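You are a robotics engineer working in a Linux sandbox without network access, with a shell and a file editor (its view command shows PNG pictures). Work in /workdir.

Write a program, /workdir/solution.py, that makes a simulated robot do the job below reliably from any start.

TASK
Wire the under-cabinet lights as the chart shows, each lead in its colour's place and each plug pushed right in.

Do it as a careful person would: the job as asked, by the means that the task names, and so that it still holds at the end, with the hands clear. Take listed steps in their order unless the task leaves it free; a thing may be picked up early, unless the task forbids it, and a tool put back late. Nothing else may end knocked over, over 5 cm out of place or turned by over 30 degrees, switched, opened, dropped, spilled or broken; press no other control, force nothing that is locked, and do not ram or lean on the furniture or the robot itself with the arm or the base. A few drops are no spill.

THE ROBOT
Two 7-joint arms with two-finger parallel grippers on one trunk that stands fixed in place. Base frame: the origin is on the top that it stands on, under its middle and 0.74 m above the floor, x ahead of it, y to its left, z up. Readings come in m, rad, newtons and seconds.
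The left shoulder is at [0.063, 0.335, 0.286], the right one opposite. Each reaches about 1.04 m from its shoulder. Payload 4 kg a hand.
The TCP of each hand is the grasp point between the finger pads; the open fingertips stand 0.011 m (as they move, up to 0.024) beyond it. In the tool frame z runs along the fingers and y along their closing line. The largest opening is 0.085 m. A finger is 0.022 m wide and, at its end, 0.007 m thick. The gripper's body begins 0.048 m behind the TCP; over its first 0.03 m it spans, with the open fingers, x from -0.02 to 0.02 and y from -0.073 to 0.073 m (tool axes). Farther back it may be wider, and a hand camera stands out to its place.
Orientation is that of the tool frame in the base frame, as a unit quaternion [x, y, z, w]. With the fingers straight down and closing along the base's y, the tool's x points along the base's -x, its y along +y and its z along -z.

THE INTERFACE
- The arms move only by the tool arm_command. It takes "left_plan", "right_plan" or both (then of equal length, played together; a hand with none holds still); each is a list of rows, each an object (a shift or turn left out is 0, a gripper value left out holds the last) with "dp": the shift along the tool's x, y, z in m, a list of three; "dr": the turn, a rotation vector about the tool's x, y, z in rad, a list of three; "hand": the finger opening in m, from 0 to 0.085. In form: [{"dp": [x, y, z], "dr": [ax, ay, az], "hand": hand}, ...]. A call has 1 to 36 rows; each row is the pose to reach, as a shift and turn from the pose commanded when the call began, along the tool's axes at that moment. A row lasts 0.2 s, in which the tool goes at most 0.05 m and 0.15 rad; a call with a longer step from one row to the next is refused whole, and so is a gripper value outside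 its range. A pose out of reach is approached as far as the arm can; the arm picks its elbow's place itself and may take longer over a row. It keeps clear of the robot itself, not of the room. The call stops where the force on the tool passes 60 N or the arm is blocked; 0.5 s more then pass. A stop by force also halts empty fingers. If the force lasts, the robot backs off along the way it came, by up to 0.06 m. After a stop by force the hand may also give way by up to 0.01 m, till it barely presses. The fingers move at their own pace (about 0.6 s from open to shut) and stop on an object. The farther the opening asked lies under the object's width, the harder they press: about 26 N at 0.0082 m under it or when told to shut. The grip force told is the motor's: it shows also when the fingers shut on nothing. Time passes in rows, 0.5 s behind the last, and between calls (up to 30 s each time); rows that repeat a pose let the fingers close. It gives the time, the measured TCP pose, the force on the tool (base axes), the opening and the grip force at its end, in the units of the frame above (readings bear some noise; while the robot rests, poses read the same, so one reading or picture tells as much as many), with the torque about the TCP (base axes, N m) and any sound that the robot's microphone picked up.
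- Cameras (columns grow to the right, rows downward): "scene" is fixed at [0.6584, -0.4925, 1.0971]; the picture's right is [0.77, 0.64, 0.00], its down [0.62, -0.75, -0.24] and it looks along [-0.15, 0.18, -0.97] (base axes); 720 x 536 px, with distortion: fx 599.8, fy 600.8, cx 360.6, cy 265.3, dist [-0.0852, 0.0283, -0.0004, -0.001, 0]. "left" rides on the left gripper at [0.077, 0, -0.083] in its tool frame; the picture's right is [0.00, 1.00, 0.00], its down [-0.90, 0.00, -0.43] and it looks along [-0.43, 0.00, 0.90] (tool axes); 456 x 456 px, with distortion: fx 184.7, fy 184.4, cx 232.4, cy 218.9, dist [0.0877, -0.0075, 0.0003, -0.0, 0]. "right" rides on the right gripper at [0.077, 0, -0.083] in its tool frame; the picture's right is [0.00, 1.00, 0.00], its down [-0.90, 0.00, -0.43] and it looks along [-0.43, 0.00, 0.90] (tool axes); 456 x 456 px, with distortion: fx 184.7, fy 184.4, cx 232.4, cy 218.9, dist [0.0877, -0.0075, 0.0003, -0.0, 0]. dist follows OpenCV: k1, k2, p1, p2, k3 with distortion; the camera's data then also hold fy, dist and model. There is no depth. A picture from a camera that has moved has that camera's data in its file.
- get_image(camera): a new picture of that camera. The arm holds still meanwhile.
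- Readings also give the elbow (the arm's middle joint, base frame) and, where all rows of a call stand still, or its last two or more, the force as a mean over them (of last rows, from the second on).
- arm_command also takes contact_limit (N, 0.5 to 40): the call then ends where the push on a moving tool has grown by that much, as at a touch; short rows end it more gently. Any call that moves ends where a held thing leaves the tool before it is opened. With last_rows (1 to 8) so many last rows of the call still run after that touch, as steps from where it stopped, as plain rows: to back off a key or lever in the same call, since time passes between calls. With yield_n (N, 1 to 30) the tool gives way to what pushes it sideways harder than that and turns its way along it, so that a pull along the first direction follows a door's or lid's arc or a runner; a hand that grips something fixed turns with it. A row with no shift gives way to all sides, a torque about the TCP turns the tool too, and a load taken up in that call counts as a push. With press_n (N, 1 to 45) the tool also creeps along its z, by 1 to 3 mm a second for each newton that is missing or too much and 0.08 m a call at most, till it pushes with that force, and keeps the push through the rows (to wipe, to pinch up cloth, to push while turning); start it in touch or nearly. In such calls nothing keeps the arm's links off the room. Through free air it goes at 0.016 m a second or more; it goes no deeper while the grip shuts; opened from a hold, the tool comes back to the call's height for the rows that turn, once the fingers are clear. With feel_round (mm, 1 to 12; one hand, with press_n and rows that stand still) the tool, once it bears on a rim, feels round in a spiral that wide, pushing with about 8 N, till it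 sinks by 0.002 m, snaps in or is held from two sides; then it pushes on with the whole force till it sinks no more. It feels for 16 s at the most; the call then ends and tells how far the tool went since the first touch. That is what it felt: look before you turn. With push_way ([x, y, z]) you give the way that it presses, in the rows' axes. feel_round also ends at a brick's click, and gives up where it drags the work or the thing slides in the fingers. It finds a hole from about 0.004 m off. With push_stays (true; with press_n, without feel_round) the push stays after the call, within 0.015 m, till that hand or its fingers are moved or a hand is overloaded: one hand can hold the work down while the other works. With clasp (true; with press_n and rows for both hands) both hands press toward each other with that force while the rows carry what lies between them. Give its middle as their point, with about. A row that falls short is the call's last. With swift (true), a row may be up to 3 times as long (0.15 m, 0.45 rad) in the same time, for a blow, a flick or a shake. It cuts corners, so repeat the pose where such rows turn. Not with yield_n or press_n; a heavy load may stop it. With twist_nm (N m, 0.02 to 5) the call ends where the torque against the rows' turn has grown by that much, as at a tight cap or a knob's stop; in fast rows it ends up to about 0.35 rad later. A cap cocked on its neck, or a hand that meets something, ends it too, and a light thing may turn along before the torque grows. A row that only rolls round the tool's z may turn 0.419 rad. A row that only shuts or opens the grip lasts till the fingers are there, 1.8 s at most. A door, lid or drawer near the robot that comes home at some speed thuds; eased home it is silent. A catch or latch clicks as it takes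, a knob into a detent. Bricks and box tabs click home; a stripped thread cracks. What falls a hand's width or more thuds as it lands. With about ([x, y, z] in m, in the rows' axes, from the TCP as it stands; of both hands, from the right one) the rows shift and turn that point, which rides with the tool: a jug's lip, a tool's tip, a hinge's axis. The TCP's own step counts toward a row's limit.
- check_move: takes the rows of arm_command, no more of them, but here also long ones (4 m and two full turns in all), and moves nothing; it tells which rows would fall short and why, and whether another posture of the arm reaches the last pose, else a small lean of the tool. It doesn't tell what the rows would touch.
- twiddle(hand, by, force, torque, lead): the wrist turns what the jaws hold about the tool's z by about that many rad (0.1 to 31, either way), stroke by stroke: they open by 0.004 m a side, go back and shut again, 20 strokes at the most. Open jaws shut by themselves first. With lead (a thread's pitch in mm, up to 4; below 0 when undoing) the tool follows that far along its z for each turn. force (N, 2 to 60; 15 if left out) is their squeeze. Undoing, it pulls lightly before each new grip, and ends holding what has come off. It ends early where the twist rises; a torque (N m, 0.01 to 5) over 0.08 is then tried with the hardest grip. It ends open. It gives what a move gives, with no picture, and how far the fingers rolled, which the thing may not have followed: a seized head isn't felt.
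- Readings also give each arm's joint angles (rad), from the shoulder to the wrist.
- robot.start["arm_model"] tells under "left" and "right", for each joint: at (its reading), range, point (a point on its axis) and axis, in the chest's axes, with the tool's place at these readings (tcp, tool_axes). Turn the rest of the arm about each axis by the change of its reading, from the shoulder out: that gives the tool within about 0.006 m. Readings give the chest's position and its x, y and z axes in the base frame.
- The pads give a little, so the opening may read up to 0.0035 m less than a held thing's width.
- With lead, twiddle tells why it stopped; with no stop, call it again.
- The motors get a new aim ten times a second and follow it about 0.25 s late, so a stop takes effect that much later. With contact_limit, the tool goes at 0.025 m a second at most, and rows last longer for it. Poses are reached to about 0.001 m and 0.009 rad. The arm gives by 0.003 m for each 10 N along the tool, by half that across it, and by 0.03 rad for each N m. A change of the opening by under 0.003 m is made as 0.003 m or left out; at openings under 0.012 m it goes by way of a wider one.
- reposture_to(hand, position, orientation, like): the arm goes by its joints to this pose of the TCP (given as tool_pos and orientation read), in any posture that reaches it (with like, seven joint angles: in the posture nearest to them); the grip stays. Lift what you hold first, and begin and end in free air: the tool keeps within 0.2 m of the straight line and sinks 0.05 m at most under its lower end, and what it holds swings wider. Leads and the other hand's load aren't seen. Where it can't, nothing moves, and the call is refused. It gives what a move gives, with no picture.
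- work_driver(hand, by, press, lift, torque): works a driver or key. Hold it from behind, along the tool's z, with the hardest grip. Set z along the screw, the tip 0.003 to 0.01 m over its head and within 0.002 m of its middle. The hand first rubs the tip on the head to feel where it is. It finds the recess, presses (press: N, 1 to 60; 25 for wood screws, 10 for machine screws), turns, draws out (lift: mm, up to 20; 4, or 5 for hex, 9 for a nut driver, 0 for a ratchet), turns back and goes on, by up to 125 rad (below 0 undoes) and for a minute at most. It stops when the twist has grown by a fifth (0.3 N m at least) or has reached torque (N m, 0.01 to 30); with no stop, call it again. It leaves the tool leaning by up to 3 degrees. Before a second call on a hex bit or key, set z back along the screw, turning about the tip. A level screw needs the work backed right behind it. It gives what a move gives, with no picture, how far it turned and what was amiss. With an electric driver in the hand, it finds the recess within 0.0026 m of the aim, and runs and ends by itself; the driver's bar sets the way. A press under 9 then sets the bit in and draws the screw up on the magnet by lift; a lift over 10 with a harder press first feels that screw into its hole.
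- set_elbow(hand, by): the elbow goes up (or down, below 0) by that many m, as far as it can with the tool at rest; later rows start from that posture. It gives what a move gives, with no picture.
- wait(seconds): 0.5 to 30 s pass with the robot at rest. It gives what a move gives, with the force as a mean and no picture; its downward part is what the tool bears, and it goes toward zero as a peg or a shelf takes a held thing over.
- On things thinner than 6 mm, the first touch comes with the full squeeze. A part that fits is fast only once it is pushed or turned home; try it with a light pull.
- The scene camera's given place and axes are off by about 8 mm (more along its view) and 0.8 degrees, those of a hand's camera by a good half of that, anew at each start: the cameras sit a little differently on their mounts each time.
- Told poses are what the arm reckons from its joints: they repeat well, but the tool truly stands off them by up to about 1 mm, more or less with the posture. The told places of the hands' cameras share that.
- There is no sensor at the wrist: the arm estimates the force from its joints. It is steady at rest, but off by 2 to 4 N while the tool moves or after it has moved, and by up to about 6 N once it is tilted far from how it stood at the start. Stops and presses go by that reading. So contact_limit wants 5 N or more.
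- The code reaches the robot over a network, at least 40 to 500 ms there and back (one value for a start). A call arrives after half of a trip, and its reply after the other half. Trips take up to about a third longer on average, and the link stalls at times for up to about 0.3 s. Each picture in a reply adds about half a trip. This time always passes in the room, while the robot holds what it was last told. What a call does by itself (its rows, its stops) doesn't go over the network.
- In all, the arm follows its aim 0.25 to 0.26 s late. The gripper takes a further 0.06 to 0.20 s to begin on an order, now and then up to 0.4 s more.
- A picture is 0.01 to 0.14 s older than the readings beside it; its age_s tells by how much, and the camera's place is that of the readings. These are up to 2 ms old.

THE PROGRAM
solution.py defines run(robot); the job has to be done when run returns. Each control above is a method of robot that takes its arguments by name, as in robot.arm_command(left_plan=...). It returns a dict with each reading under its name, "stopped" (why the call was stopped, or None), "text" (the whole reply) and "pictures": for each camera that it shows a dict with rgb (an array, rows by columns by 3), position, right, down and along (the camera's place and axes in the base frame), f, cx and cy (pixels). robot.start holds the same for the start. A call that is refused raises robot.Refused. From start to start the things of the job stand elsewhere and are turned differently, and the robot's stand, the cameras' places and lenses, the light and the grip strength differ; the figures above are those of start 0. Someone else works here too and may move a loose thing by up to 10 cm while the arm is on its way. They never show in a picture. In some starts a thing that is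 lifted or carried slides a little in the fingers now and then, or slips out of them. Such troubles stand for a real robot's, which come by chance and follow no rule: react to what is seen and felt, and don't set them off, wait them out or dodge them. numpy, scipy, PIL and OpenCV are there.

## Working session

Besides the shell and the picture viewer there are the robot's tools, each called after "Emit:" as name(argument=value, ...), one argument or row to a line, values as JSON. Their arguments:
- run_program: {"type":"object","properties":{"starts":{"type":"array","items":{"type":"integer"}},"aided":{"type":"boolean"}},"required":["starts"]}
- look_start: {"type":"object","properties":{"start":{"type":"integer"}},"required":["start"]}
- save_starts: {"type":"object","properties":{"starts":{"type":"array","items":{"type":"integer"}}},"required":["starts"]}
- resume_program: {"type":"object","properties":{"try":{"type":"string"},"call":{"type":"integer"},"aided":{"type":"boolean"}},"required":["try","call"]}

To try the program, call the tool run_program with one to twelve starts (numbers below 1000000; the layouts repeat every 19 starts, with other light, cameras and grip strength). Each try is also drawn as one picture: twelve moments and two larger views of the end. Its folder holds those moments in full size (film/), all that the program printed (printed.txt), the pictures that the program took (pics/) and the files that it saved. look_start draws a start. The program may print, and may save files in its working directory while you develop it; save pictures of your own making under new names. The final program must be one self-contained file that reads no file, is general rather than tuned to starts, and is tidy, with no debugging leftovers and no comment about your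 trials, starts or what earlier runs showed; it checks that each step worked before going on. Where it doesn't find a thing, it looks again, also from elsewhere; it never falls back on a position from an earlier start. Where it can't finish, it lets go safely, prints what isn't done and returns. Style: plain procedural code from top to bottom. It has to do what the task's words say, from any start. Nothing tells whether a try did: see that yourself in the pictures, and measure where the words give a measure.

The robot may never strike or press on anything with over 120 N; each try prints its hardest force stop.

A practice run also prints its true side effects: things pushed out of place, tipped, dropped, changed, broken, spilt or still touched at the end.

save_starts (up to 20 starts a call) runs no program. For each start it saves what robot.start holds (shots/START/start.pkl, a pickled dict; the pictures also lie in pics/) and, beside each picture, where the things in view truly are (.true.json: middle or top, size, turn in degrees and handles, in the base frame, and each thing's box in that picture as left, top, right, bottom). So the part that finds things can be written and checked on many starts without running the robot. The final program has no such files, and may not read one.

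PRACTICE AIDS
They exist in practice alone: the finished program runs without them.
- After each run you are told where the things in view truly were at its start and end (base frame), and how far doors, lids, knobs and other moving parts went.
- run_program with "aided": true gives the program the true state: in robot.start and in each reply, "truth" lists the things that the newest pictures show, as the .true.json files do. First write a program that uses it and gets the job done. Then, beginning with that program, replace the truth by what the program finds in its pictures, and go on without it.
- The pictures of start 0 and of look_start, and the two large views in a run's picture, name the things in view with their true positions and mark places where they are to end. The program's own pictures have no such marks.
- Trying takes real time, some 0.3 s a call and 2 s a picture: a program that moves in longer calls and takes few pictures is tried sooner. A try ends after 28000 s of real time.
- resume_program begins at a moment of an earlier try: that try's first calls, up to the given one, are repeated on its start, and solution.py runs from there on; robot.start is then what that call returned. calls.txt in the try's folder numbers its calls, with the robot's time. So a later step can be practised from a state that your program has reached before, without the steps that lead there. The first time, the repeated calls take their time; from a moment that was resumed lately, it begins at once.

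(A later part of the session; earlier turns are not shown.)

```bash
cd /workdir && cat src/50_handle.py
```

```text
# ---------------------------------------------------------------- taking a plug off the bench

CARRY_Z = 0.058
CROWDED = 120.0
FIRM_DEPTH = 0.0212


def grip_axes(heading, hold, roll):
    return tool_axes(heading, hold["pitch"], roll) @ turn(UP * hold["flip"])


def holding(hold, centre, heading, roll):
    """The tool's pose that has the held thing's middle at centre."""
    axes = grip_axes(heading, hold, roll)
    return centre - axes @ hold["offset"], axes


def at_socket(hold, socket, out, z=SOCKET_Z):
    """The tool's pose that has the held plug's middle so far out from the socket."""
    rail = state["rail"]
    return holding(hold, on_rail(rail, SOCKETS[socket], -out, z), rail[2] + np.pi / 2, socket_roll(hold, socket)[0])


def socket_roll(hold, socket):
    """The roll about the plug that lets the arm reach the socket, and the strain that is left."""
    rail = state["rail"]
    options = [(sum(strain(*holding(hold, on_rail(rail, SOCKETS[socket], y, SOCKET_Z), rail[2] + np.pi / 2, roll))
                    for y in (-0.05, 0.0)) + 0.01 * abs(roll), roll) for roll in np.radians(np.arange(-40, 41, 2.5))]
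    return min(options)[::-1]


def holds_for(centre, heading, clearance):
    """The ways to grip a lying thing with the fingertips clearance over the bench, as (cost, hold), best first."""
    options = []
    for flip in (0.0, np.pi):
        for pitch in np.radians([-25, -20, -15, -10, -5, 0, 5, 10, 15, 20, 25, 30]):
            for roll in np.radians([0, -5, 5, -10, 10, -15, 15, -20, 20]):
                lowest = (FINGER_END * np.cos(pitch) * np.cos(roll) + 0.011 * abs(np.sin(pitch))
                          + 0.017 * abs(np.sin(roll)))
                depth = (clearance + lowest - centre[2]) / (np.cos(pitch) * np.cos(roll))
                hold = {"flip": flip, "pitch": pitch, "roll": roll}
                hold["offset"] = depth * UP + grip_axes(heading, hold, roll).T @ (0.0025 * level(heading))
                options.append((strain(*holding(hold, centre, heading, roll)) + 0.03 * abs(pitch - 0.03)
                                + 0.08 * abs(roll), hold))
    return sorted(options, key=lambda option: option[0])


def plan_hold(plug, socket):
    """How to take a lying plug so that the arm also reaches its socket, with the hand clear of the rail."""
    centre = np.r_[plug["centre"], PLUG_RADIUS]
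    best = (np.inf, None)
    for cost, hold in holds_for(centre, plug["heading"], 0.0015):
        if cost > best[0]:
            break
        if hold["pitch"] > np.radians(-11):
            start = lean_and_spin(*holding(hold, centre, plug["heading"], hold["roll"]))[1]
            end = lean_and_spin(*at_socket(hold, socket, 0.0))[1]
            cost += socket_roll(hold, socket)[1] + 0.02 * abs(end - start)
            best = min(best, (cost, hold), key=lambda option: option[0])
    return best[1]


def area(view, values, centre, heading, along, across):
    """How much (mm2) a map shows in a rectangle, whose bounds are given in mm from a lying thing."""
    ahead, aside = np.mgrid[min(along):max(along) + 0.1, min(across):max(across) + 0.1].reshape(2, -1) * 0.001
    return read(view, values, centre + np.outer(ahead, level(heading)[:2])
                + np.outer(aside, level(heading + np.pi / 2)[:2])).sum()


def plan_grip(view, plug):
    """Where the fingers find most room: how crowded that is, how far back along the plug, and their two gaps."""
    def covered(kind, along, across):
        return area(view, view[kind], plug["centre"], plug["heading"], along, across)

    ends = [covered("clutter", along, (5, 9)) + covered("clutter", along, (-5, -9)) for along in ((16, 21), (-17, -22))]
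    options = []
    for back in (0, 4):
        along = (-14 - back, 9 - back)
        fingers = [min((covered("clutter", along, (10 * side, (15 + gap) * side))
                        + 4 * covered("bulky", along, (10 * side, (15 + gap) * side))
                        + 0.1 * covered("fixed", along, (15 * side, (35 + gap) * side)) - gap, gap)
                       for gap in (2, 4)) for side in (1, -1)]
        (left, left_gap), (right, right_gap) = fingers
        options.append((left + right + 2 * min(left, right) + 6 * min(ends) + 4 * back + 16,
                        0.001 * back, 0.001 * left_gap, 0.001 * right_gap))
    return min(options)


def look_closely(robot, plug, flip):
    """The plug as seen from right above it, with the plan of the bench round it; None if it is no longer there."""
    centre = np.r_[plug["centre"], 0.0]
    poses = [camera_pose(centre, centre + 0.175 * UP, tool_axes(plug["heading"] + flip + half)) for half in (0, np.pi)]
    costs = [strain(place, axes) + 0.1 * np.linalg.norm(axes[:2, 2]) for place, axes in poses]
    place, axes = poses[int(costs[1] + 0.015 < costs[0])]
    move(robot, [(place + 0.04 * UP, axes), (place, axes)], opening=NARROW)
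    view = plan_view([bench_picture(robot)], centre[:2] - 0.08, centre[:2] + 0.08)
    fits = [settle_plug(view, plug["colour"], centre + offset * level(plug["heading"] + np.pi / 2), plug["heading"])
            for offset in (0.0, -0.005, 0.005)]
    fit = max(fits, key=lambda fit: fit["score"])
    same = np.linalg.norm(fit["centre"] - plug["centre"]) < 0.012 and abs(wrap(fit["heading"] - plug["heading"])) < 0.4
    return (fit if same and fit["score"] > min(0.7, plug["score"] - 0.12) else None), view


def holds_plug():
    return 0.0115 < state["reply"]["right_opening"] < 0.0155


def come_down(robot, place, axes, opening, limit):
    """Lower the open fingers to a pose, gently; True if they get there, or as near as a cable under them allows."""
    if move(robot, [(place + 0.07 * UP, axes), (place + 0.05 * UP, axes)], step=0.03, opening=opening):
        move(robot, [(place, axes)], step=0.005, contact_limit=limit)
    short = np.linalg.norm(pose()[0] - place)
    if 0.0015 < short < 0.005:
        move(robot, [(np.r_[place[:2], pose()[0][2] - 0.0007], axes)])
    return short < 0.005


def let_go(robot, opening=NARROW):
    set_fingers(robot, opening)
    place, axes = pose()
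    clear = place - 0.03 * axes[:, 2]
    move(robot, [(clear, axes), (np.r_[clear[:2], max(clear[2], HOVER_Z + 0.02)], axes)], step=0.025)


def pick_up(robot, view, plug, socket):
    """Take the plug off the bench; returns how it is held, or None."""
    _, back, left, right = plan_grip(view, plug)
    hold = plan_hold(plug, socket)
    centre, heading = np.r_[plug["centre"], PLUG_RADIUS], plug["heading"]
    shift = (left - right) / 2 * level(heading + np.pi / 2) - back * level(heading)
    place, axes = holding(hold, centre + shift, heading, hold["roll"])
    opening = 2 * PLUG_RADIUS + left + right
    if come_down(robot, place, axes, opening, 12):
        set_fingers(robot, 0.0)
        place = pose()[0]
        hold["offset"] = axes.T @ (centre - place) * [1, 0, 1]
        if holds_plug() and move(robot, [(place + (CARRY_Z - PLUG_RADIUS) * UP, axes)], step=0.005, contact_limit=8):
            if holds_plug():
                return hold
        elif holds_plug():
            move(robot, [(place + 0.002 * UP, axes)], step=0.005, contact_limit=8)
    let_go(robot, opening)
    return None


def put_down(robot, hold, near):
    """Lay the held plug on a free patch of the bench near a point, where it can be taken again with an upright hand."""
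    rail, view = state["rail"], state["view"]
    place, axes = pose()
    closing = axes @ turn(-UP * hold["flip"])[:, 1]
    heading = np.arctan2(-closing[0], closing[1])
    x, y = rail_coordinates(rail, place + axes @ hold["offset"])
    if y > -0.045:
        move(robot, [(place - (y + 0.05) * level(rail[2] + np.pi / 2), axes)], step=0.005, contact_limit=20)
    upright = dict(hold, pitch=0.0)
    spots = [on_rail(rail, x + aside, -out, PLUG_RADIUS + 0.002)
             for aside in np.arange(-0.08, 0.081, 0.01) for out in np.arange(0.05, 0.161, 0.01)]
    spot = min(spots, key=lambda spot: area(view, view["clutter"], spot[:2], heading, (-24, 24), (-24, 24))
               + 1000 * np.linalg.norm(spot[:2] - near[:2]) + 3000 * strain(*holding(upright, spot, heading, 0.0)))
    roll = min(np.radians(np.arange(-40, 41, 5)), key=lambda r: strain(*holding(hold, spot, heading, r)) + 0.01 * abs(r))
    place, axes = holding(hold, spot + 0.017 * abs(np.sin(roll)) * UP, heading, roll)
    move(robot, [(place + 0.04 * UP, axes), (place, axes)], step=0.01, contact_limit=10)
    let_go(robot)


# ---------------------------------------------------------------- pushing a plug in

def carry(robot, hold, socket):
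    """Bring the held plug in front of its socket; where its cable is caught, go back a little and try higher up."""
    for height in (CARRY_Z, CARRY_Z + 0.04):
        start = pose()
        way = [at_socket(hold, socket, out, z) for out, z in ((0.05, height), (0.045, height), (0.04, SOCKET_Z))]
        if move(robot, way, step=0.012, contact_limit=10) or not holds_plug():
            return holds_plug()
        place, axes = pose()
        back = start[0] - place
        move(robot, [(np.r_[(place + back * 0.04 / max(np.linalg.norm(back), 0.04))[:2], start[0][2]], axes)],
             step=0.012, contact_limit=10)
    return False


def rock_home(robot, hold, socket, angles=(0, 6, 12, 18, 6, -6, -12)):
    """Push a plug whose pin is in the socket, tipping it up and down (degrees) till it clicks."""
    rail = state["rail"]
    across, inward = level(rail[2]), level(rail[2] + np.pi / 2)
    tipped = 0.0
    for angle in np.radians(angles):
        if not holds_plug() or hold["pitch"] + angle < np.radians(-16):
            break
        place, axes = pose()
        force = np.array(state["reply"]["right_wrist_force"])
        ease = 0.00015 * (force @ across) * across + 0.0003 * force[2] * UP
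        rows = [{"dp": (share * axes.T @ ease).tolist(), "dr": (share * (angle - tipped) * axes.T @ across).tolist()}
                for share in (1 / 3, 2 / 3, 1, 1, 1, 1, 1, 1)]
        command(robot, rows, press_n=24, push_way=(axes.T @ inward).tolist(),
                about=(axes.T @ (socket_place(rail, socket) - place)).tolist())
        state["aim"]["right"] = None
        tipped = angle
        if heard("snap"):
            return True
    return False


def pin_is_in(hold):
    place, axes = pose()
    return rail_coordinates(state["rail"], place + axes @ hold["offset"])[1] > 0.0015 - PLUG_HALF


def push_in(robot, hold, socket):
    """Feel for the socket with the held plug and push till it clicks."""
    place, axes = at_socket(hold, socket, PLUG_HALF + 0.005)
    move(robot, [(place, axes)], step=0.005, contact_limit=8)
    inward = axes.T @ level(state["rail"][2] + np.pi / 2)
    command(robot, [{}] * 8, press_n=26, feel_round=5, push_way=inward.tolist())
    state["aim"]["right"] = None
    return bool(heard("snap")) or (pin_is_in(hold) and rock_home(robot, hold, socket))


def plug_in(robot, hold, socket):
    """Take the held plug to its socket and push it home, or else lay it down again; the hand ends clear."""
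    start = pose()[0]
    if carry(robot, hold, socket):
        start = pose()[0]
        if push_in(robot, hold, socket):
            state["seated"].add(socket)
        elif pin_is_in(hold) or not holds_plug():
            state["doubtful"].add(socket)
    if holds_plug() and socket not in state["seated"] | state["doubtful"]:
        put_down(robot, hold, start)
    else:
        let_go(robot)


# ---------------------------------------------------------------- freeing a plug

def plan_pull(view, plug, lengths, avoid):
    """Where to pinch a plug's cable, away from the points to avoid, and the shift that brings the plug to a free patch."""
    rail, cable, centre, heading = state["rail"], plug["cable"], plug["centre"], plug["heading"]
    own = np.zeros(view["seen"].shape, np.uint8)
    line = np.vstack([centre + np.outer([0.011, -0.011], level(heading)[:2]), centre + PLUG_HALF * level(heading)[:2], cable])
    cells = np.rint((line - view["origin"]) / CELL).astype(np.int32)
    cv2.polylines(own, [cells[:2]], False, 1, 18)
    cv2.polylines(own, [cells[2:4]], False, 1, 10)
    cv2.polylines(own, [cells[3:40]], False, 1, 7)
    foreign = np.max([view[colour] for colour in ("white", "blue") if colour != plug["colour"]], axis=0) > 0.5
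    others = np.maximum(view["clutter"] * np.maximum(1 - own, foreign), view["fixed"])
    pinches = []
    for index in range(min(30, len(cable) - 3)):
        ahead = (cable[index - 3] if index > 2 else centre) - cable[index + 2]
        way = np.arctan2(ahead[1], ahead[0])
        cost = (2 * area(view, others, cable[index], way, (-12, 12), (-8, 8))
                + area(view, others, cable[index], way, (-12, 12), (-15, 15)) + 2.0 * index
                + sum(100 for point in avoid if np.linalg.norm(point - cable[index]) < 0.012)
                + 1e4 * max(0.0, BENCH_EDGE + 0.015 - rail_coordinates(rail, cable[index])[1]))
        pinches.append((cost, index, way))
    options = []
    for cost, index, way in sorted(pinches)[:5]:
        point = np.r_[cable[index], CABLE_RADIUS]
        effort, hold = holds_for(point, way, 0.0)[0]
        place, axes = holding(hold, point, way, hold["roll"])
        for length in lengths:
            for swerve in np.radians(np.arange(-105, 106, 15)):
                shift = -length * level(way + swerve)
                outs = [-rail_coordinates(rail, spot + shift[:2])[1] for spot in (centre, cable[index])]
                stray = sum(max(0.0, 0.045 - out, out + BENCH_EDGE + 0.04) for out in outs)
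                options.append((cost + 0.6 * area(view, others, centre + shift[:2], heading, (-22, 20), (-23, 23))
                                + 3000 * (stray + strain(place + shift, axes)) + 1000 * effort
                                + (10 + 3 * index) * swerve ** 2 + 200 * length, place, axes, shift))
    return min(options, key=lambda option: option[0])[1:] if options else None


def pull_cable(robot, view, plug, lengths, lift):
    """Draw a plug to a free patch of the bench by its cable."""
    plan = plan_pull(view, plug, lengths, state["pinched"])
    if plan is None:
        return
    place, axes, shift = plan
    point = (place + FINGER_END * axes[:, 2])[:2]
    state["pinched"].append(point)
    opening = 2 * CABLE_RADIUS + 0.011
    come_down(robot, place - 0.003 * UP, axes, opening, 7)
    touch = pose()[0]
    if np.linalg.norm(touch - place) < 0.005:
        move(robot, [(touch + 0.001 * UP, axes)])
        by_boot = np.linalg.norm(point - plug["cable"][0]) < 0.014
        if 0.001 < set_fingers(robot, 0.0) < (0.008 if by_boot else 0.0055):
            start = touch + 0.25 * shift + lift * UP
            move(robot, [(start, axes), (start + 0.6 * shift, axes), (touch + shift + 0.005 * UP, axes)],
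                 step=0.005, contact_limit=8)
    let_go(robot, opening)


def fetch_end(robot, view, plug):
    """Draw in the far end of a plug's cable that is out of sight, over the bench's edge or under something."""
    off = np.nonzero(rail_coordinates(state["rail"], plug["cable"])[1] < BENCH_EDGE)[0]
    cable = plug["cable"][:off[0] if len(off) else None][::-1]
    if len(cable) > 20:
        ahead = cable[0] - cable[3]
        end = dict(plug, cable=cable[:-12], centre=cable[0] + PLUG_HALF * unit(ahead), heading=np.arctan2(ahead[1], ahead[0]))
        pull_cable(robot, view, end, (0.11,), 0.06)


# ---------------------------------------------------------------- checking the sockets

def plug_gap(picture, socket):
    """By how much the plug in this socket stands out further than a seated one; infinite if none is seen."""
    rail, cell = state["rail"], 0.0005
    along, across = np.mgrid[-0.026:-0.003:cell, -0.0105:0.0106:cell]
    corner = on_rail(rail, SOCKETS[socket] - 0.0145, -0.051, SOCKET_Z)
    colours, _ = sample(picture, plane(corner, level(rail[2]), level(rail[2] + np.pi / 2), (77, 59), cell))
    white = any(colour == "white" and socket in names for colour, *names in CHART)
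    shade = colours[..., 2].copy() if white else -colours[..., 0]
    row, _, score = peak(cv2.matchTemplate(shade, plug_shape(along, across)[0].astype(np.float32), cv2.TM_CCOEFF_NORMED))
    return 0.051 - row * cell + along[0, 0] - SEATED_OUT if score > 0.6 else np.inf


def look_at_sockets(robot):
    """The gap of each plug that was put into a socket."""
    rail = state["rail"]
    used = state["seated"] | state["doubtful"]
    gaps = {}
    for first, last in ((7, 8), (9, 9), (3, 6), (0, 2)):
        names = list(SOCKETS)[first:last + 1]
        if used & set(names):
            target = on_rail(rail, np.mean([SOCKETS[name] for name in names]), -0.02, SOCKET_Z)
            move(robot, [camera_pose(target, target + 0.15 * UP, tool_axes(rail[2] - np.pi / 2))], opening=NARROW)
            picture = hand_picture(robot)
            gaps.update({name: plug_gap(picture, name) for name in names if name in used})
    return gaps


def reseat(robot, socket, gap, only_press):
    """Grip the plug that stands in this socket and push it home; True if it was loose or missing.

    One that won't click is drawn out and put in anew, unless it is only to be pressed."""
    holds = [{"flip": flip, "pitch": 0.0, "offset": np.array([-0.003 * np.cos(flip), 0.0, 0.013])} for flip in (0.0, np.pi)]
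    hold = min(holds, key=lambda hold: socket_roll(hold, socket)[1] + 0.003 * hold["flip"])
    out = SEATED_OUT + (np.clip(gap, 0.0, 0.01) if np.isfinite(gap) else 0.004)
    loose = False
    if come_down(robot, *at_socket(hold, socket, out), NARROW, 10):
        set_fingers(robot, 0.0)
        if rock_home(robot, hold, socket, [0]) or (not only_press and rock_home(robot, hold, socket, [6, 12, 0, -6, 0])):
            state["seated"].add(socket)
            loose = True
        elif state["reply"]["right_opening"] < 0.0115:
            state["seated"].discard(socket)
            loose = True
        elif holds_plug() and not only_press:
            pops = state["pops"]
            state["seated"].discard(socket)
            move(robot, [at_socket(hold, socket, 0.04)], step=0.004, contact_limit=25)
            loose, state["pops"] = state["pops"] == pops, pops
            plug_in(robot, hold, socket)
            return loose
    let_go(robot)
    return loose


def check_sockets(robot):
    """Look at the sockets and seat each plug that is not surely right in; each pop that was heard has to be traced."""
    gaps = look_at_sockets(robot)
    pops, doubtful = state["pops"], state["doubtful"]
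    state.update(pops=0, doubtful=set())
    for socket in sorted(gaps, key=lambda socket: -gaps[socket]):
        if socket in doubtful:
            reseat(robot, socket, gaps[socket], False)
        elif gaps[socket] > 0.002 or pops > 0:
            pops -= reseat(robot, socket, gaps[socket], gaps[socket] <= 0.002)
```

```bash
cd /workdir && cat src/90_run.py dbg.py common.py
```

```text
# ---------------------------------------------------------------- the job

def survey(robot, anchor, again):
    """A plan of the bench in front of the rail, with one picture right over the socket anchor; or from elsewhere."""
    rail = state["rail"]
    aside, out, height = ((0.0, 0.095, 0.26), (0.07, 0.08, 0.30), (-0.05, 0.05, 0.21))[again % 3]
    stations = SOCKETS[anchor] + aside + 0.85 * height * np.arange(-4, 5)
    stations = np.unique(np.clip([x for x in stations if -0.12 < x < 0.74], -0.02, 0.64))
    if pose()[0][0] > on_rail(rail, 0.3, 0, 0)[0]:
        stations = stations[::-1]
    pictures = []
    for x in stations:
        target = on_rail(rail, x, -out, 0.0)
        move(robot, [camera_pose(target, target + height * UP, tool_axes(rail[2] - np.pi / 2))], opening=NARROW)
        if len(pictures) == 1:
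            raise_elbow(robot)
        pictures.append(bench_picture(robot))
    state["view"] = plan_view(pictures, rail[:2] + [-0.22, -0.26], rail[:2] + [0.78, 0.02])
    return state["view"]


def first_move(lead, left_socket, right_socket):
    """The plug to start with and its socket, such that the loop opens and the other plug stays on the bench."""
    _, left, right = lead
    ahead = level(left["heading"]) + level(right["heading"])
    if np.cross(ahead, np.r_[left["centre"] - right["centre"], 0.0])[2] < 0:
        left, right = right, left
    return (left, left_socket) if ahead[0] > 0 and left["colour"] != "white" else (right, right_socket)


def next_move(view, colour, left_socket, right_socket):
    """The plug to take next for this line of the chart and its socket.

    Where it isn't found: the plug at the lead's other end, if there is one, and None."""
    lines = [names for shade, *names in CHART if shade == colour and not set(names) <= state["seated"]]
    leads, plugs = find_leads(view, colour, len(lines), [name for names in lines for name in names
                                                         if name in state["seated"]])
    trusted = [lead for lead in leads if lead[0] < (35 if len(leads) == len(lines) else 18)]
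    spare = [plug for plug in plugs if "socket" not in plug and plug["score"] > 0.8
             and not any(same_body(plug, other) for lead in trusted for other in lead[1:])]
    for seated, socket in ((left_socket, right_socket), (right_socket, left_socket)):
        if seated in state["seated"]:
            found = [lead[2] for lead in trusted if lead[1].get("socket") == seated] + (spare if len(lines) == 1 else [])
            return (found[0], socket) if found else (next(plug for plug in plugs if plug.get("socket") == seated), None)
    moves = [first_move(lead, left_socket, right_socket) for lead in trusted if "socket" not in lead[1]]
    moves = moves or [(plug, right_socket) for plug in spare]
    return min(moves, default=(None, None), key=lambda move: lead_cost(view, *move, left_socket, right_socket))


def lead_cost(view, plug, socket, left_socket, right_socket):
    if ORDER == "O":
        tip = on_rail(state["rail"], (SOCKETS[left_socket] + SOCKETS[right_socket]) / 2, -0.15, 0.0)
        return np.linalg.norm(plug["cable"].mean(axis=0) - tip[:2])
    return 0.0003 * min(plan_grip(view, plug)[0], 200) + np.linalg.norm(
        (plug["centre"] - socket_place(state["rail"], socket)[:2]) * [1, 2])


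ORDER = "C"


def wire(robot, colour, left_socket, right_socket):
    """Join two sockets by a lead of this colour, one plug after the other, looking anew after each step."""
    misses, pulls, regrips, failed_at = 0, 0, 0, None
    for _ in range(10):
        if state["pops"] or state["doubtful"]:
            check_sockets(robot)
        if {left_socket, right_socket} <= state["seated"] or misses > 3:
            return
        view = survey(robot, left_socket if left_socket in state["seated"] else right_socket, misses)
        plug, socket = next_move(view, colour, left_socket, right_socket)
        if socket is None:
            misses += 1
            if misses > 1 and plug is not None:
                fetch_end(robot, view, plug)
            continue
        fit, close_view = look_closely(robot, plug, plan_hold(plug, socket)["flip"])
        if fit is None:
            misses += 1
            continue
        stuck = failed_at is not None and np.linalg.norm(fit["centre"] - failed_at) < 0.01
        if stuck or plan_grip(close_view, fit)[0] > CROWDED * (1 + pulls ** 2):
            pull_cable(robot, view, plug, (0.03, 0.045, 0.06, 0.08), 0.02)
            pulls, failed_at = pulls + 1, None
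            continue
        hold = pick_up(robot, close_view, fit, socket)
        failed_at = None if hold else fit["centre"]
        if hold and hold["offset"][2] > FIRM_DEPTH and regrips < 2:
            put_down(robot, hold, fit["centre"])
            regrips += 1
        elif hold:
            plug_in(robot, hold, socket)
            misses, pulls, regrips, state["pinched"] = 0, 0, 0, []


def run(robot):
    state.update(reply=robot.start, aim={}, seated=set(), doubtful=set(), pops=0, pinched=[])
    park_left_hand(robot)
    ready_right_hand(robot)
    rail, score = find_rail(take_picture(robot, "scene"))
    state["rail"], state["camera error"], good = measure_rail(robot, rail)
    for _ in range(4):
        for line in CHART:
            wire(robot, *line)
        check_sockets(robot)
        if len(state["seated"]) == len(SOCKETS) and not state["pops"]:
            break
    print("not plugged in:", [name for name in SOCKETS if name not in state["seated"]])


# ======== development logging (not part of the final program)
import time as _time, sys as _sys
import os as _os
_log = None if _os.environ.get("OFFLINE") else open("log.txt", "w")
_n = {"call": 0, "view": 0}
def _p(*a):
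    if _log: print(*a, file=_log, flush=True)
def _r(x, k=1000): return np.round(np.asarray(x, float) * k, 1).tolist()
class _Robot:
    def __init__(self, robot): self._r = robot
    def __getattr__(self, name):
        f = getattr(self._r, name)
        if not callable(f) or name == "Refused": return f
        def g(**kw):
            r = f(**kw); _n["call"] += 1
            if r.get("t", 0) > 1500: raise RuntimeError("time cap")
            if r.get("truth"): _n["truth"] = r["truth"]
            if name != "get_image":
                extra = [l for l in r["text"].split("\n") if l and not l.startswith(("t:", "left_", "right_", "chest", "truth", "right joints", "left joints"))]
                fr = _sys._getframe(1)
                while fr.f_code.co_name in ("command", "move", "set_fingers", "listen") or fr.f_code.co_name.startswith("_"): fr = fr.f_back
                _p(f"  #{_n['call']} t={r['t']:.0f} {fr.f_code.co_name}", _r(r["right_tool_pos"]), "F", r["right_wrist_force"], "o", r["right_opening"], r["right_grip_force"], "q3", r["right_joint angles"][2], *[e[:90] for e in extra])
            return r
        return g
def _mosaic(view, k=1):
    G = plane(np.r_[view["origin"], LEAD_PLANE], [1, 0, 0], [0, 1, 0], (view["seen"].shape[0] * k, view["seen"].shape[1] * k), CELL / k)
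    P = view["pictures"]; C = [sample(p, G) for p in P]
    d = np.stack([np.linalg.norm(G - p["position"], axis=2) + 10 * ~c[1] for p, c in zip(P, C)])
    M = np.take_along_axis(np.stack([c[0] for c in C]), d.argmin(0)[None, ..., None], 0)[0]
    return np.ascontiguousarray((M * 150 / np.median(M[..., 1])).clip(0, 255).astype(np.uint8)[::-1])
def _px(view, p, k=1):
    c = (np.asarray(p)[:2] - view["origin"]) / CELL
    return int(round(c[0] * k)), int(round(view["seen"].shape[0] * k - 1 - c[1] * k))
def _arrow(im, view, p, k=1, col=(255, 0, 255)):
    a = level(p["heading"])[:2]
    cv2.arrowedLine(im, _px(view, p["centre"] - 0.023 * a, k), _px(view, p["centre"] + 0.023 * a, k), col, 1, cv2.LINE_AA, tipLength=0.2)
def _save(name, im, text):
    _n["view"] += 1
    cv2.putText(im, f"#{_n['call']} " + text, (3, im.shape[0] - 5), 0, 0.4, (255, 255, 0), 1)
    cv2.imwrite(f"v{_n['view']:02d}_{name}.jpg", im[..., ::-1], [1, 92])
def _keep(view):
    import pickle
    pics = [{k: (cv2.imencode(".png", v)[1] if k in ("rgb", "clear") else v) for k, v in p.items()} for p in view["pictures"]]
    pickle.dump((pics, view["origin"], view["seen"].shape, {k: v for k, v in state.items() if k not in ("reply", "view")}, _n["call"]), open(f"v{_n['view']:02d}.pkl", "wb"))
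def _wrap(name):
    def deco(after):
        f = globals().get(name)
        if f is None or not _log: return
        def _g(*a, **kw):
            t = _time.process_time(); out = f(*a, **kw); after(out, _time.process_time() - t, *a, **kw); return out
        globals()[name] = _g
    return deco
@_wrap("measure_rail")
def _a(out, dt, *a): _p("CAL", out[0].round(5).tolist(), out[1].round(5).tolist(), out[2])
def _step(c): _n["s"] = _n.get("s", "") + c
@_wrap("find_leads")
def _a(out, dt, view, colour, count, sockets):
    im = _mosaic(view); leads, plugs = out
    for p in plugs:
        if not any(same_body(p, o) for l in leads for o in l[1:]):
            _arrow(im, view, p, 1, (0, 255, 0))
            if "socket" in p:
                for q in p["cable"][::2]: cv2.circle(im, _px(view, q), 0, (0, 255, 0), 1)
    for cost, a, b in leads:
        for q in a["cable"][::2]: cv2.circle(im, _px(view, q), 0, (255, 0, 0), 1)
        _arrow(im, view, a); _arrow(im, view, b)
    text = f"{colour} {count} {sockets} " + " ".join(f"{l[0]:.0f}({l[1]['score']:.2f},{l[2]['score']:.2f})" for l in leads)
    _save("survey", im, text); _keep(view); _p("LEADS", _n["view"], text, f"{dt:.1f}s")
@_wrap("look_closely")
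def _a(out, dt, robot, plug, flip):
    fit, view = out; im = _mosaic(view, 2)
    _arrow(im, view, plug, 2, (0, 255, 255))
    if fit: _arrow(im, view, fit, 2)
    text = f"{fit['score']:.2f} c{plan_grip(view, fit)[0]:.0f}/{plan_grip(state['view'], plug)[0]:.0f} {_r(plan_grip(view, fit)[1:])}" if fit else "gone"
    _save("close", im, text); _keep(view)
    if not fit: _step("g")
    _p("CLOSE", _n["view"], text, _r(plug["centre"]), round(np.degrees(plug["heading"])), fit and _r(fit["centre"] - plug["centre"]))
@_wrap("pick_up")
def _a(out, dt, robot, view, plug, socket):
    _p("PICK", socket, out and (np.degrees([out["flip"], out["pitch"], out["roll"]]).round().tolist(), _r(out["offset"]))); _step("" if out else "p")
@_wrap("put_down")
def _a(out, dt, *a): _p("PUTDOWN"); _step("v")
@_wrap("carry")
def _a(out, dt, *a): _step("" if out else "h")
@_wrap("rock_home")
def _a(out, dt, *a): _step("R" if out else "r")
@_wrap("push_in")
def _a(out, dt, robot, hold, socket): _p("PUSH", socket, out, _r(socket_place(state["rail"], socket))); _step("+" if out else "x")
@_wrap("next_move")
def _a(out, dt, *a): _step("" if out[1] else "?")
@_wrap("plan_pull")
def _a(out, dt, view, plug, lengths, avoid):
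    centre = plug["centre"]
    _step("c" if len(lengths) > 1 else "f")
    if out:
        im = _mosaic(view); tip = out[0] + FINGER_END * out[1][:, 2]
        cv2.arrowedLine(im, _px(view, tip), _px(view, tip + out[2]), (255, 0, 0), 1, cv2.LINE_AA); cv2.circle(im, _px(view, centre), 9, (255, 0, 255), 1)
        _save("pull", im, "pull")
    _p("PULL", _n["view"], out and (_r(out[0]), _r(out[2])))
@_wrap("look_at_sockets")
def _a(out, dt, robot): _step("|"); _p("SOCKETS", {k: round(float(v) * 1000, 1) for k, v in out.items()}, "seated", len(state["seated"]), "pops", state["pops"], state["doubtful"])
@_wrap("reseat")
def _a(out, dt, robot, socket, gap, only): _step("d" if out else "e"); _p("RESEAT", socket, gap, only, out, socket in state["seated"])
_run = run
def run(robot):
    r = _Robot(robot)
    try:
        _run(r)
        if "view" in state: survey(r, "splitter 2", 0); _save("survey", _mosaic(state["view"]), "last"); _keep(state["view"])
    finally:
        print("STEPS", _n.get("s")); _p("STEPS", _n.get("s"))
import os; os.environ['OFFLINE']='1'
import pickle, json, numpy as np, cv2
def load(s): return pickle.load(open(f'/workdir/shots/{s}/start.pkl','rb'))
def truth(s,c='scene'): return json.load(open(f'/workdir/shots/{s}/pics/000_{c}.true.json'))['things']
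def project(cam,P):
    P=np.asarray(P,float); d=P-np.asarray(cam['position'])
    z=d@np.asarray(cam['along']); x=d@np.asarray(cam['right'])/z; y=d@np.asarray(cam['down'])/z
    k1,k2,p1,p2,k3=cam['dist']; r2=x*x+y*y; g=1+r2*(k1+r2*(k2+r2*k3))
    return np.stack([cam['cx']+cam['f']*(x*g+2*p1*x*y+p2*(r2+2*x*x)),cam['cy']+cam['fy']*(y*g+p1*(r2+2*y*y)+2*p2*x*y)],-1)
def ortho(cam,z,x0,x1,y0,y1,res):
    X,Y=np.meshgrid(np.arange(x0,x1,res),np.arange(y1,y0,-res))
    uv=project(cam,np.stack([X,Y,X*0+z],-1)).astype(np.float32)
    return cv2.remap(cam['rgb'],uv[...,0],uv[...,1],cv2.INTER_CUBIC)
def loadpic(path):
    cam=json.load(open(path[:-4]+'.json')); cam={k:(np.array(v) if isinstance(v,list) else v) for k,v in cam.items()}
    cam['rgb']=cv2.imread(path)[...,::-1].copy(); return cam
def save(p,im): cv2.imwrite(p,np.ascontiguousarray(im[...,::-1]) if im.ndim==3 else im)
def sheet(files,out,cols=3,scale=1.0,crop=None):
    ims=[]
    for f in files:
        im=cv2.imread(f)
        if crop: im=im[crop[1]:crop[3],crop[0]:crop[2]]
        im=cv2.resize(im,None,fx=scale,fy=scale,interpolation=cv2.INTER_CUBIC)
        cv2.putText(im,f.split('/')[-1][:-4],(4,14),0,0.45,(0,255,255),1); ims.append(im)
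    h=max(i.shape[0] for i in ims); w=max(i.shape[1] for i in ims)
    ims=[cv2.copyMakeBorder(i,0,h-i.shape[0],0,w-i.shape[1],0) for i in ims]
    while len(ims)%cols: ims.append(ims[0]*0)
    cv2.imwrite(out,np.vstack([np.hstack(ims[k:k+cols]) for k in range(0,len(ims),cols)]))
def ortho_y(cam,y,x0,x1,z0,z1,res):
    X,Z=np.meshgrid(np.arange(x0,x1,res),np.arange(z1,z0,-res))
    uv=project(cam,np.stack([X,X*0+y,Z],-1)).astype(np.float32)
    return cv2.remap(cam['rgb'],uv[...,0],uv[...,1],cv2.INTER_CUBIC)
def ray(cam,uv):
    K=np.array([[cam['f'],0,cam['cx']],[0,cam['fy'],cam['cy']],[0,0,1]])
    n=cv2.undistortPointsIter(np.asarray(uv,float).reshape(-1,1,2),K,np.asarray(cam['dist'],float),None,None,(3,50,1e-9)).reshape(-1,2)
    d=n[:,:1]*cam['right']+n[:,1:]*cam['down']+cam['along']
    return d/np.linalg.norm(d,axis=1,keepdims=True)
def tri(obs):
    A=np.zeros((3,3));b=np.zeros(3)
    for cam,uv in obs:
        d=ray(cam,uv)[0]; M=np.eye(3)-np.outer(d,d); A+=M; b+=M@cam['position']
    return np.linalg.solve(A,b)
from scipy.spatial.transform import Rotation as Rot
def fix(cam,e):
    c=dict(cam); M=np.stack([cam['right'],cam['down'],cam['along']],1)
    c['position']=cam['position']+M@e[:3]; M=M@Rot.from_rotvec(e[3:6]).as_matrix()
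    c['right'],c['down'],c['along']=M.T
    return c
def grid(im,x0,y1,res,step=0.01,lab=1):
    im=np.ascontiguousarray(im)
    for x in np.arange(np.ceil(x0/step)*step,x0+im.shape[1]*res,step):
        u=int(round((x-x0)/res)); cv2.line(im,(u,0),(u,8),(255,255,0),1)
        if round(x/step)%lab==0: cv2.putText(im,f'{x*1000:.0f}',(u-10,20),0,0.35,(255,255,0),1)
    for y in np.arange(np.floor(y1/step)*step,y1-im.shape[0]*res,-step):
        v=int(round((y1-y)/res)); cv2.line(im,(0,v),(8,v),(255,255,0),1)
        if round(y/step)%lab==0: cv2.putText(im,f'{y*1000:.0f}',(10,v+4),0,0.35,(255,255,0),1)
    return im
def br(im,g=1.7): return np.clip(im*g,0,255).astype(np.uint8)
import glob,re
def handpic(path,err,opening=0.024):
    import solution as S
    p=loadpic(path)
    M=np.stack([p['right'],p['down'],p['along']],1)
    T=np.array([[0,1,0],[-0.903,0,-0.43],[-0.43,0,0.903]]).T
    axes=M@T.T; place=p['position']-axes@S.CAMERA_IN_TOOL
    p['clear']=np.ones(p['rgb'].shape[:2],np.uint8); q=S.without_gripper(S.corrected(p,np.array(err)),place,axes,opening); q['tool']=(place,axes); return q
def scenepic(path):
    p=loadpic(path); p['clear']=np.ones(p['rgb'].shape[:2],np.uint8); return p
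def mosaic(view):
    import solution as S
    G=S.plane(np.r_[view['origin'],S.LEAD_PLANE],[1,0,0],[0,1,0],view['seen'].shape,0.001)
    P=view['pictures']; C=[S.sample(p,G) for p in P]
    dist=np.stack([np.linalg.norm(G-p['position'],axis=2)+10*~c[1] for p,c in zip(P,C)])
    k=dist.argmin(0); M=np.take_along_axis(np.stack([c[0] for c in C]),k[None,...,None],0)[0]
    M=M*150/np.median(M[...,1])
    return np.ascontiguousarray(M.clip(0,255).astype(np.uint8)[::-1])
def px(view,p,k=1): 
    c=(np.asarray(p)[:2]-view['origin'])/0.001
    return int(round((c[0]+.5)*k)),int(round((view['seen'].shape[0]-0.5-c[1])*k))
def mapimg(view): return np.ascontiguousarray((np.stack([view['black'],view['white'],view['blue']],-1)*255).astype(np.uint8)[::-1])
def drawplug(im,view,p,col=(255,0,255),k=1):
    import solution as S
    a=S.level(p['heading'])[:2]
    cv2.arrowedLine(im,px(view,p['centre']-0.023*a,k),px(view,p['centre']+0.023*a,k),col,1,cv2.LINE_AA,tipLength=0.2)
    cv2.putText(im,f"{p['score']*100:.0f}",px(view,p['centre']+[0,0.009*(1 if a[0]>0 else -2)],k),0,0.36,col,1)
def runcal(d):
    for l in open(d+'/printed.txt'):
        if l.startswith('CAL'):
            a=re.findall(r'\[[^\]]*\]',l); return np.array(eval(a[0])),np.array(eval(a[1]))
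def rightpics(d): return sorted(glob.glob(d+'/pics/*right.png'))
def lasts(n,out='v/a.png',scale=0.8,cols=2):
    ds=sorted(glob.glob(f'runs/{n:03d}_*'),key=lambda d:int(d.split('start')[1])); ims=[]
    for d in ds:
        im=cv2.resize(cv2.imread(sorted(glob.glob(d+'/*survey.jpg'))[-1]),None,fx=scale,fy=scale,interpolation=cv2.INTER_AREA)
        cv2.putText(im,d.split('_')[1],(4,16),0,0.55,(0,255,255),2); ims.append(im)
    while len(ims)%cols: ims.append(ims[0]*0)
    cv2.imwrite(out,np.vstack([np.hstack(ims[k:k+cols]) for k in range(0,len(ims),cols)]))
def loadview(path, height=None):
    import solution as S
    pics,origin,shape,st,call=pickle.load(open(path,'rb'))
    S.state.update(st)
    P=[{k:(cv2.imdecode(v,-1) if k in('rgb','clear') else v) for k,v in p.items()} for p in pics]
    return S.plan_view(P,origin,origin+np.array(shape[::-1])*0.001)
def runstate(d):
    import solution as S
    l=[x for x in open(d+'/log.txt') if x.startswith('CAL')][0]; a=re.findall(r'\[[^\]]*\]',l)
    S.state.update({'rail':np.array(eval(a[0])),'camera error':np.array(eval(a[1])),'seated':set()})
def picat(d,call):
    import solution as S
    return handpic(glob.glob(f'{d}/pics/*{call:03d}_right.png')[0],S.state['camera error'])
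def picat(d,call):
    import solution as S
    calls=[int(l.split()[0]) for l in open(d+'/calls.txt') if 'get_image' in l]
    files=sorted((f for f in glob.glob(d+'/pics/*.png') if '/000_' not in f),key=lambda f:int(f.split('/')[-1].split('_')[0]))
    return handpic(files[calls.index(call)],S.state['camera error'])
def show(d,nums,out='v/a.png',crop=None,cols=2):
    ims=[]
    for n in nums:
        f=glob.glob(f'runs/{d}/v{n:02d}_*.jpg')[0]; im=cv2.imread(f)
        if crop and im.shape[1]>500: im=np.hstack([im[:,crop[0]:crop[1]]])
        cv2.putText(im,f'v{n}',(3,14),0,0.5,(0,255,255),2); ims.append(im)
    h=max(i.shape[0] for i in ims); rows=[[]]; W=1600
    for im in ims:
        if sum(i.shape[1] for i in rows[-1])+im.shape[1]>W: rows.append([])
        rows[-1].append(cv2.copyMakeBorder(im,0,h-im.shape[0],0,2,0))
    rows=[np.hstack(r) for r in rows]; W=max(r.shape[1] for r in rows)
    cv2.imwrite(out,np.vstack([cv2.copyMakeBorder(r,0,0,0,W-r.shape[1],0) for r in rows]))
```

```bash
cd /workdir && cat t_l.py smoke.py mkresume.py build.sh && ls runs && ls runs/017_start22 && grep -v '^  #' runs/017_start22/log.txt
```

```text
from common import *
import solution as S, sys, time
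ims=[]
for spec in sys.argv[1:]:
    d,ns=spec.split(':'); d='runs/'+d; L=open(d+'/log.txt').read().split('\n')
    for n in map(int,ns.split(',')):
        ld=[x for x in L if x.startswith(f'LEADS {n} ')][0]; col=ld.split()[2]; cnt=int(ld.split()[3]); socks=eval(re.findall(r'\[[^\]]*\]',ld)[0])
        v=loadview(f'{d}/v{n:02d}.pkl'); t=time.time(); leads,plugs=S.find_leads(v,col,cnt,socks); t=time.time()-t
        im=mosaic(v)
        for p in plugs:
            if not any(S.same_body(p,o) for l in leads for o in l[1:]):
                drawplug(im,v,p,(0,255,0))
                if 'socket' in p:
                    for q in p['cable'][::2]: cv2.circle(im,px(v,q),1,(0,255,0),-1)
        for k,(c,a,b) in enumerate(leads):
            for q in a['cable'][::2]: cv2.circle(im,px(v,q),1,[(255,0,0),(0,0,255),(0,160,0)][k],-1)
            drawplug(im,v,a); drawplug(im,v,b)
        im=np.ascontiguousarray(im[:,110:890] if col=='white' else im[:,0:780])
        cv2.putText(im,f"{d[-7:]}:{n} {t:.0f}s "+" ".join(f"{l[0]:.0f}" for l in leads),(3,272),0,0.5,(255,255,0),1); ims.append(im)
while len(ims)%2: ims.append(ims[0]*0)
save('v/a.png',np.vstack([np.hstack(ims[k:k+2]) for k in range(0,len(ims),2)]))
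"""Stub robot: follows rows exactly, shows the nearest saved picture, random grips/sounds. Catches coding slips only."""
from common import *
import solution as S, sys, random
from scipy.spatial.transform import Rotation as R
d='runs/013_start7'; runstate(d); CAL=(S.state['rail'].copy(),S.state['camera error'].copy())
files=sorted((f for f in glob.glob(d+'/pics/*right.png')),key=lambda f:int(f.split('/')[-1].split('_')[0]))[8:75]
P=[loadpic(f) for f in files]; scene=loadpic(sorted(glob.glob(d+'/pics/*scene.png'))[-1])
class Stub:
    class Refused(Exception): pass
    def __init__(s):
        s.start=load(7); s.p={k:(np.array(s.start[k+'_tool_pos']),R.from_quat(s.start[k+'_orientation']).as_matrix()) for k in('left','right')}; s.o=0.085; s.n=0
    def rep(s,**kw):
        r={'stopped':None,'text':'','t':s.n,'right_opening':s.o,'right_wrist_force':[0,0,1],'right_grip_force':1,'right_joint angles':[0]*7}; s.n+=1
        for k,(p,a) in s.p.items(): r[k+'_tool_pos']=p.tolist(); r[k+'_orientation']=R.from_matrix(a).as_quat().tolist()
        return dict(r,**kw)
    def arm_command(s,left_plan=None,right_plan=None,**kw):
        k='left' if left_plan else 'right'; rows=left_plan or right_plan; assert 1<=len(rows)<=36; json.dumps([rows,kw])
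        last=(np.zeros(3),np.eye(3))
        for r in rows:
            now=(np.array(r.get('dp',[0,0,0.])),R.from_rotvec(r.get('dr',[0,0,0])).as_matrix())
            assert np.linalg.norm(now[0]-last[0])<=0.05 and R.from_matrix(last[1].T@now[1]).magnitude()<=0.15,(r,last); last=now
            if 'hand' in r: assert 0<=r['hand']<=0.085; s.o=r['hand'] or random.choice([0.014]*8+[0.003,0.003,0,0.018])
        p,a=s.p[k]; stop='contact_limit' in kw and random.random()<0.15
        if not stop: s.p[k]=(p+a@now[0],a@now[1])
        if 'press_n' in kw and 'feel_round' in kw: s.p[k]=(s.p[k][0]+a@np.array(kw['push_way'])*random.choice([0.005,0.012]),s.p[k][1])
        return s.rep(stopped='x' if stop else None,heard='snap' if 'press_n' in kw and random.random()<0.25 else 'pop' if random.random()<0.01 else None)
    def reposture_to(s,hand,position,orientation,like): s.p[hand]=(np.array(position),R.from_quat(orientation).as_matrix()); return s.rep()
    def set_elbow(s,**kw): return s.rep()
    def get_image(s,camera):
        p,a=s.p['right']; e=p+a@S.CAMERA_IN_TOOL
        return {'pictures':{camera:scene if camera=='scene' else min(P,key=lambda q:np.linalg.norm(q['position']-e))},'text':''}
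S.fit_rail_and_camera=lambda *a:(*CAL,True)
cache={}; _fl=S.find_leads
def fl(view,colour,count,sockets):
    k=(colour,count,tuple(sockets))
    if k not in cache: cache[k]=_fl(view,colour,count,sockets)
    return cache[k]
S.find_leads=fl
_lc=S.look_closely
S.look_closely=lambda r,p,f:(lambda o:(o[0] or p,o[1]))(_lc(r,p,f))
calls={}
for n in ('pick_up','put_down','carry','rock_home','push_in','pull_cable','fetch_end','reseat','check_sockets'):
    def w(f,n):
        def g(*a,**k): calls[n]=calls.get(n,0)+1; return f(*a,**k)
        return g
    setattr(S,n,w(getattr(S,n),n))
random.seed(int(sys.argv[1])); r=Stub(); getattr(S,'_run',S.run)(r); print(calls,r.n)
import sys,pickle,numpy as np
pics,origin,shape,st,call=pickle.load(open(f'runs/{sys.argv[1]}/v{int(sys.argv[2]):02d}.pkl','rb'))
open('resume_state.py','w').write(f'''

def resume(robot):
    state.update(reply=robot.start, aim={{}}, seated={st["seated"]!r} or set(), unsure=False, rail=np.array({st["rail"].tolist()}))
    state["camera error"] = np.array({st["camera error"].tolist()})
def held(robot, label):
    r = robot.get_image(camera="right"); place, axes = pose()
    for t in r.get("truth") or []:
        if "plug" in t["name"] and np.linalg.norm(np.array(t["centre"]) - place) < 0.04:
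            print(label, "in tool", np.round(axes.T @ (np.array(t["centre"]) - place) * 1000, 1), t["centre"], "tilt", t["tilt"], "yaw", t["yaw"])
def say(label):
    r = state["reply"]; x, y = rail_coordinates(state["rail"], pose()[0])
    print(label, np.round([x * 1000, y * 1000, pose()[0][2] * 1000], 1), r["right_wrist_force"], r["right_moment"], r["right_opening"], r.get("heard"), (r["stopped"] or "")[:60])
''')
#!/bin/bash
cd /workdir && cat src/*.py "$@" > solution.py && OFFLINE=1 python3 -c "import solution"
002_start0
003_start0
004_start0
005_start0
006_start0
007_start1
007_start14
007_start17
007_start2
007_start5
007_start6
007_start8
007_start9
008_start1
008_start10
008_start14
008_start17
008_start3
008_start4
008_start7
008_start8
009_start1
009_start14
009_start17
009_start3
009_start7
009_start8
010_start1
010_start10
010_start17
010_start3
010_start5
010_start8
011_start1
011_start10
011_start17
011_start3
011_start5
011_start8
012_start1
012_start17
012_start3
012_start8
013_start1
013_start12
013_start15
013_start17
013_start7
013_start8
014_start7
015_start7
016_start22
016_start25
016_start27
016_start31
016_start34
016_start36
017_start22
017_start25
017_start27
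017_start31
017_start34
017_start36
calls.txt
film
film.png
log.txt
pics
printed.txt
solution.py
v01.pkl
v01_survey.jpg
v02.pkl
v02_close.jpg
v03.pkl
v03_survey.jpg
v04.pkl
v04_close.jpg
v05.pkl
v05_survey.jpg
v06.pkl
v06_close.jpg
v07.pkl
v07_survey.jpg
v08.pkl
v08_close.jpg
v09.pkl
v09_survey.jpg
v10.pkl
v10_close.jpg
v11.pkl
v11_survey.jpg
v12.pkl
v12_close.jpg
v13.pkl
v13_survey.jpg
v14.pkl
v14_close.jpg
v15.pkl
v15_survey.jpg
v16.pkl
v16_close.jpg
v17.pkl
v17_survey.jpg
v18.pkl
v18_close.jpg
v19.pkl
v19_survey.jpg
v20.pkl
v20_close.jpg
v21.pkl
v21_survey.jpg
v22.pkl
v22_close.jpg
v23.pkl
v23_survey.jpg
CAL [0.3273, -0.23556, -0.00127] [0.00202, 0.0039, 0.00372, 0.00597, 0.00026, -0.0029] True
LEADS 1 black 1 [] 11(0.86,0.79) 4.2s
CLOSE 2 0.84 c0/1 [0.0, 4.0, 4.0] [309.2, -303.0] 31 [0.3, -0.4]
PICK driver OUT ([180.0, -5.0, 0.0], [3.1, -0.0, 17.9])
PUSH driver OUT True [327.3, -235.6, 31.0]
LEADS 3 black 1 ['driver OUT'] 4(0.90,0.93) 3.2s
CLOSE 4 0.90 c0/0 [0.0, 4.0, 4.0] [394.4, -290.2] 60 [-1.2, -1.1]
PICK dimmer IN ([180.0, 0.0, 0.0], [2.4, -0.0, 18.4])
PUSH dimmer IN True [392.3, -235.6, 31.0]
LEADS 5 blue 1 [] 3(0.95,0.94) 4.7s
CLOSE 6 0.94 c0/0 [0.0, 4.0, 4.0] [532.8, -281.2] 20 [-1.0, -0.9]
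PICK dimmer OUT ([180.0, 0.0, 0.0], [2.8, -0.0, 17.4])
PUSH dimmer OUT True [436.3, -235.7, 31.0]
LEADS 7 blue 1 ['dimmer OUT'] 4(0.90,0.94) 3.5s
CLOSE 8 0.94 c0/0 [0.0, 4.0, 4.0] [533.1, -325.6] 32 [0.1, -1.1]
PICK splitter IN ([0.0, 0.0, 0.0], [-2.3, 0.0, 18.5])
PUSH splitter IN True [499.3, -235.8, 31.0]
LEADS 9 white 3 [] 5(0.94,0.93) 5(0.92,0.90) 6(0.91,0.91) 12.7s
CLOSE 10 0.92 c1/2 [0.0, 4.0, 4.0] [687.5, -278.2] -173 [0.5, -1.3]
PICK light 3 ([0.0, 0.0, 0.0], [-2.3, -0.0, 17.2])
PUSH light 3 True [914.3, -236.3, 31.0]
LEADS 11 white 3 ['light 3'] 2(0.94,0.94) 5(0.92,0.89) 8(0.90,0.89) 11.7s
CLOSE 12 0.90 c0/0 [0.0, 4.0, 4.0] [839.5, -325.3] 151 [0.4, -0.3]
PICK splitter 3 ([0.0, -10.0, -10.0], [-2.7, -0.0, 22.3])
PUTDOWN
LEADS 13 white 3 ['light 3'] 3(0.94,0.94) 5(0.92,0.90) 6(0.90,0.89) 10.8s
CLOSE 14 0.90 c0/0 [0.0, 4.0, 4.0] [756.6, -325.8] 148 [2.2, -0.0]
PICK splitter 3 ([180.0, -5.0, 0.0], [1.9, -0.0, 19.3])
PUSH splitter 3 True [623.3, -235.9, 31.0]
LEADS 15 white 2 [] 4(0.92,0.92) 7(0.91,0.90) 9.1s
CLOSE 16 0.89 c0/0 [0.0, 4.0, 4.0] [655.8, -378.8] 174 [-0.8, 0.7]
PICK light 2 ([0.0, 0.0, 0.0], [-2.3, -0.0, 18.6])
PUSH light 2 True [814.3, -236.2, 31.0]
LEADS 17 white 2 ['light 2'] 5(0.91,0.91) 7(0.90,0.89) 8.8s
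CLOSE 18 0.86 c0/0 [0.0, 4.0, 4.0] [654.7, -421.9] 169 [-1.1, 1.0]
PICK splitter 2 ([0.0, 0.0, 0.0], [-3.3, 0.0, 18.4])
PUSH splitter 2 True [582.3, -235.9, 31.0]
LEADS 19 white 1 [] 4(0.94,0.93) 4.9s
CLOSE 20 0.91 c0/0 [0.0, 4.0, 4.0] [562.9, -409.6] 7 [-1.7, 0.9]
PICK light 1 ([180.0, 0.0, 0.0], [2.1, 0.0, 18.4])
PUSH light 1 True [714.3, -236.1, 31.0]
LEADS 21 white 1 ['light 1'] 5(0.90,0.93) 6.1s
CLOSE 22 0.92 c8/23 [0.0, 4.0, 4.0] [575.9, -316.4] 109 [-1.6, -0.3]
PICK splitter 1 ([0.0, 0.0, 0.0], [-2.3, -0.0, 17.9])
PUSH splitter 1 True [541.3, -235.8, 31.0]
SOCKETS {'light 1': -1.9, 'light 2': -1.7, 'light 3': -2.3, 'splitter IN': -0.8, 'splitter 1': -1.4, 'splitter 2': -1.2, 'splitter 3': -1.3, 'driver OUT': -0.8, 'dimmer IN': -0.9, 'dimmer OUT': -0.7} seated 10 pops 0 set()
STEPS +++R++v++R+++|
```

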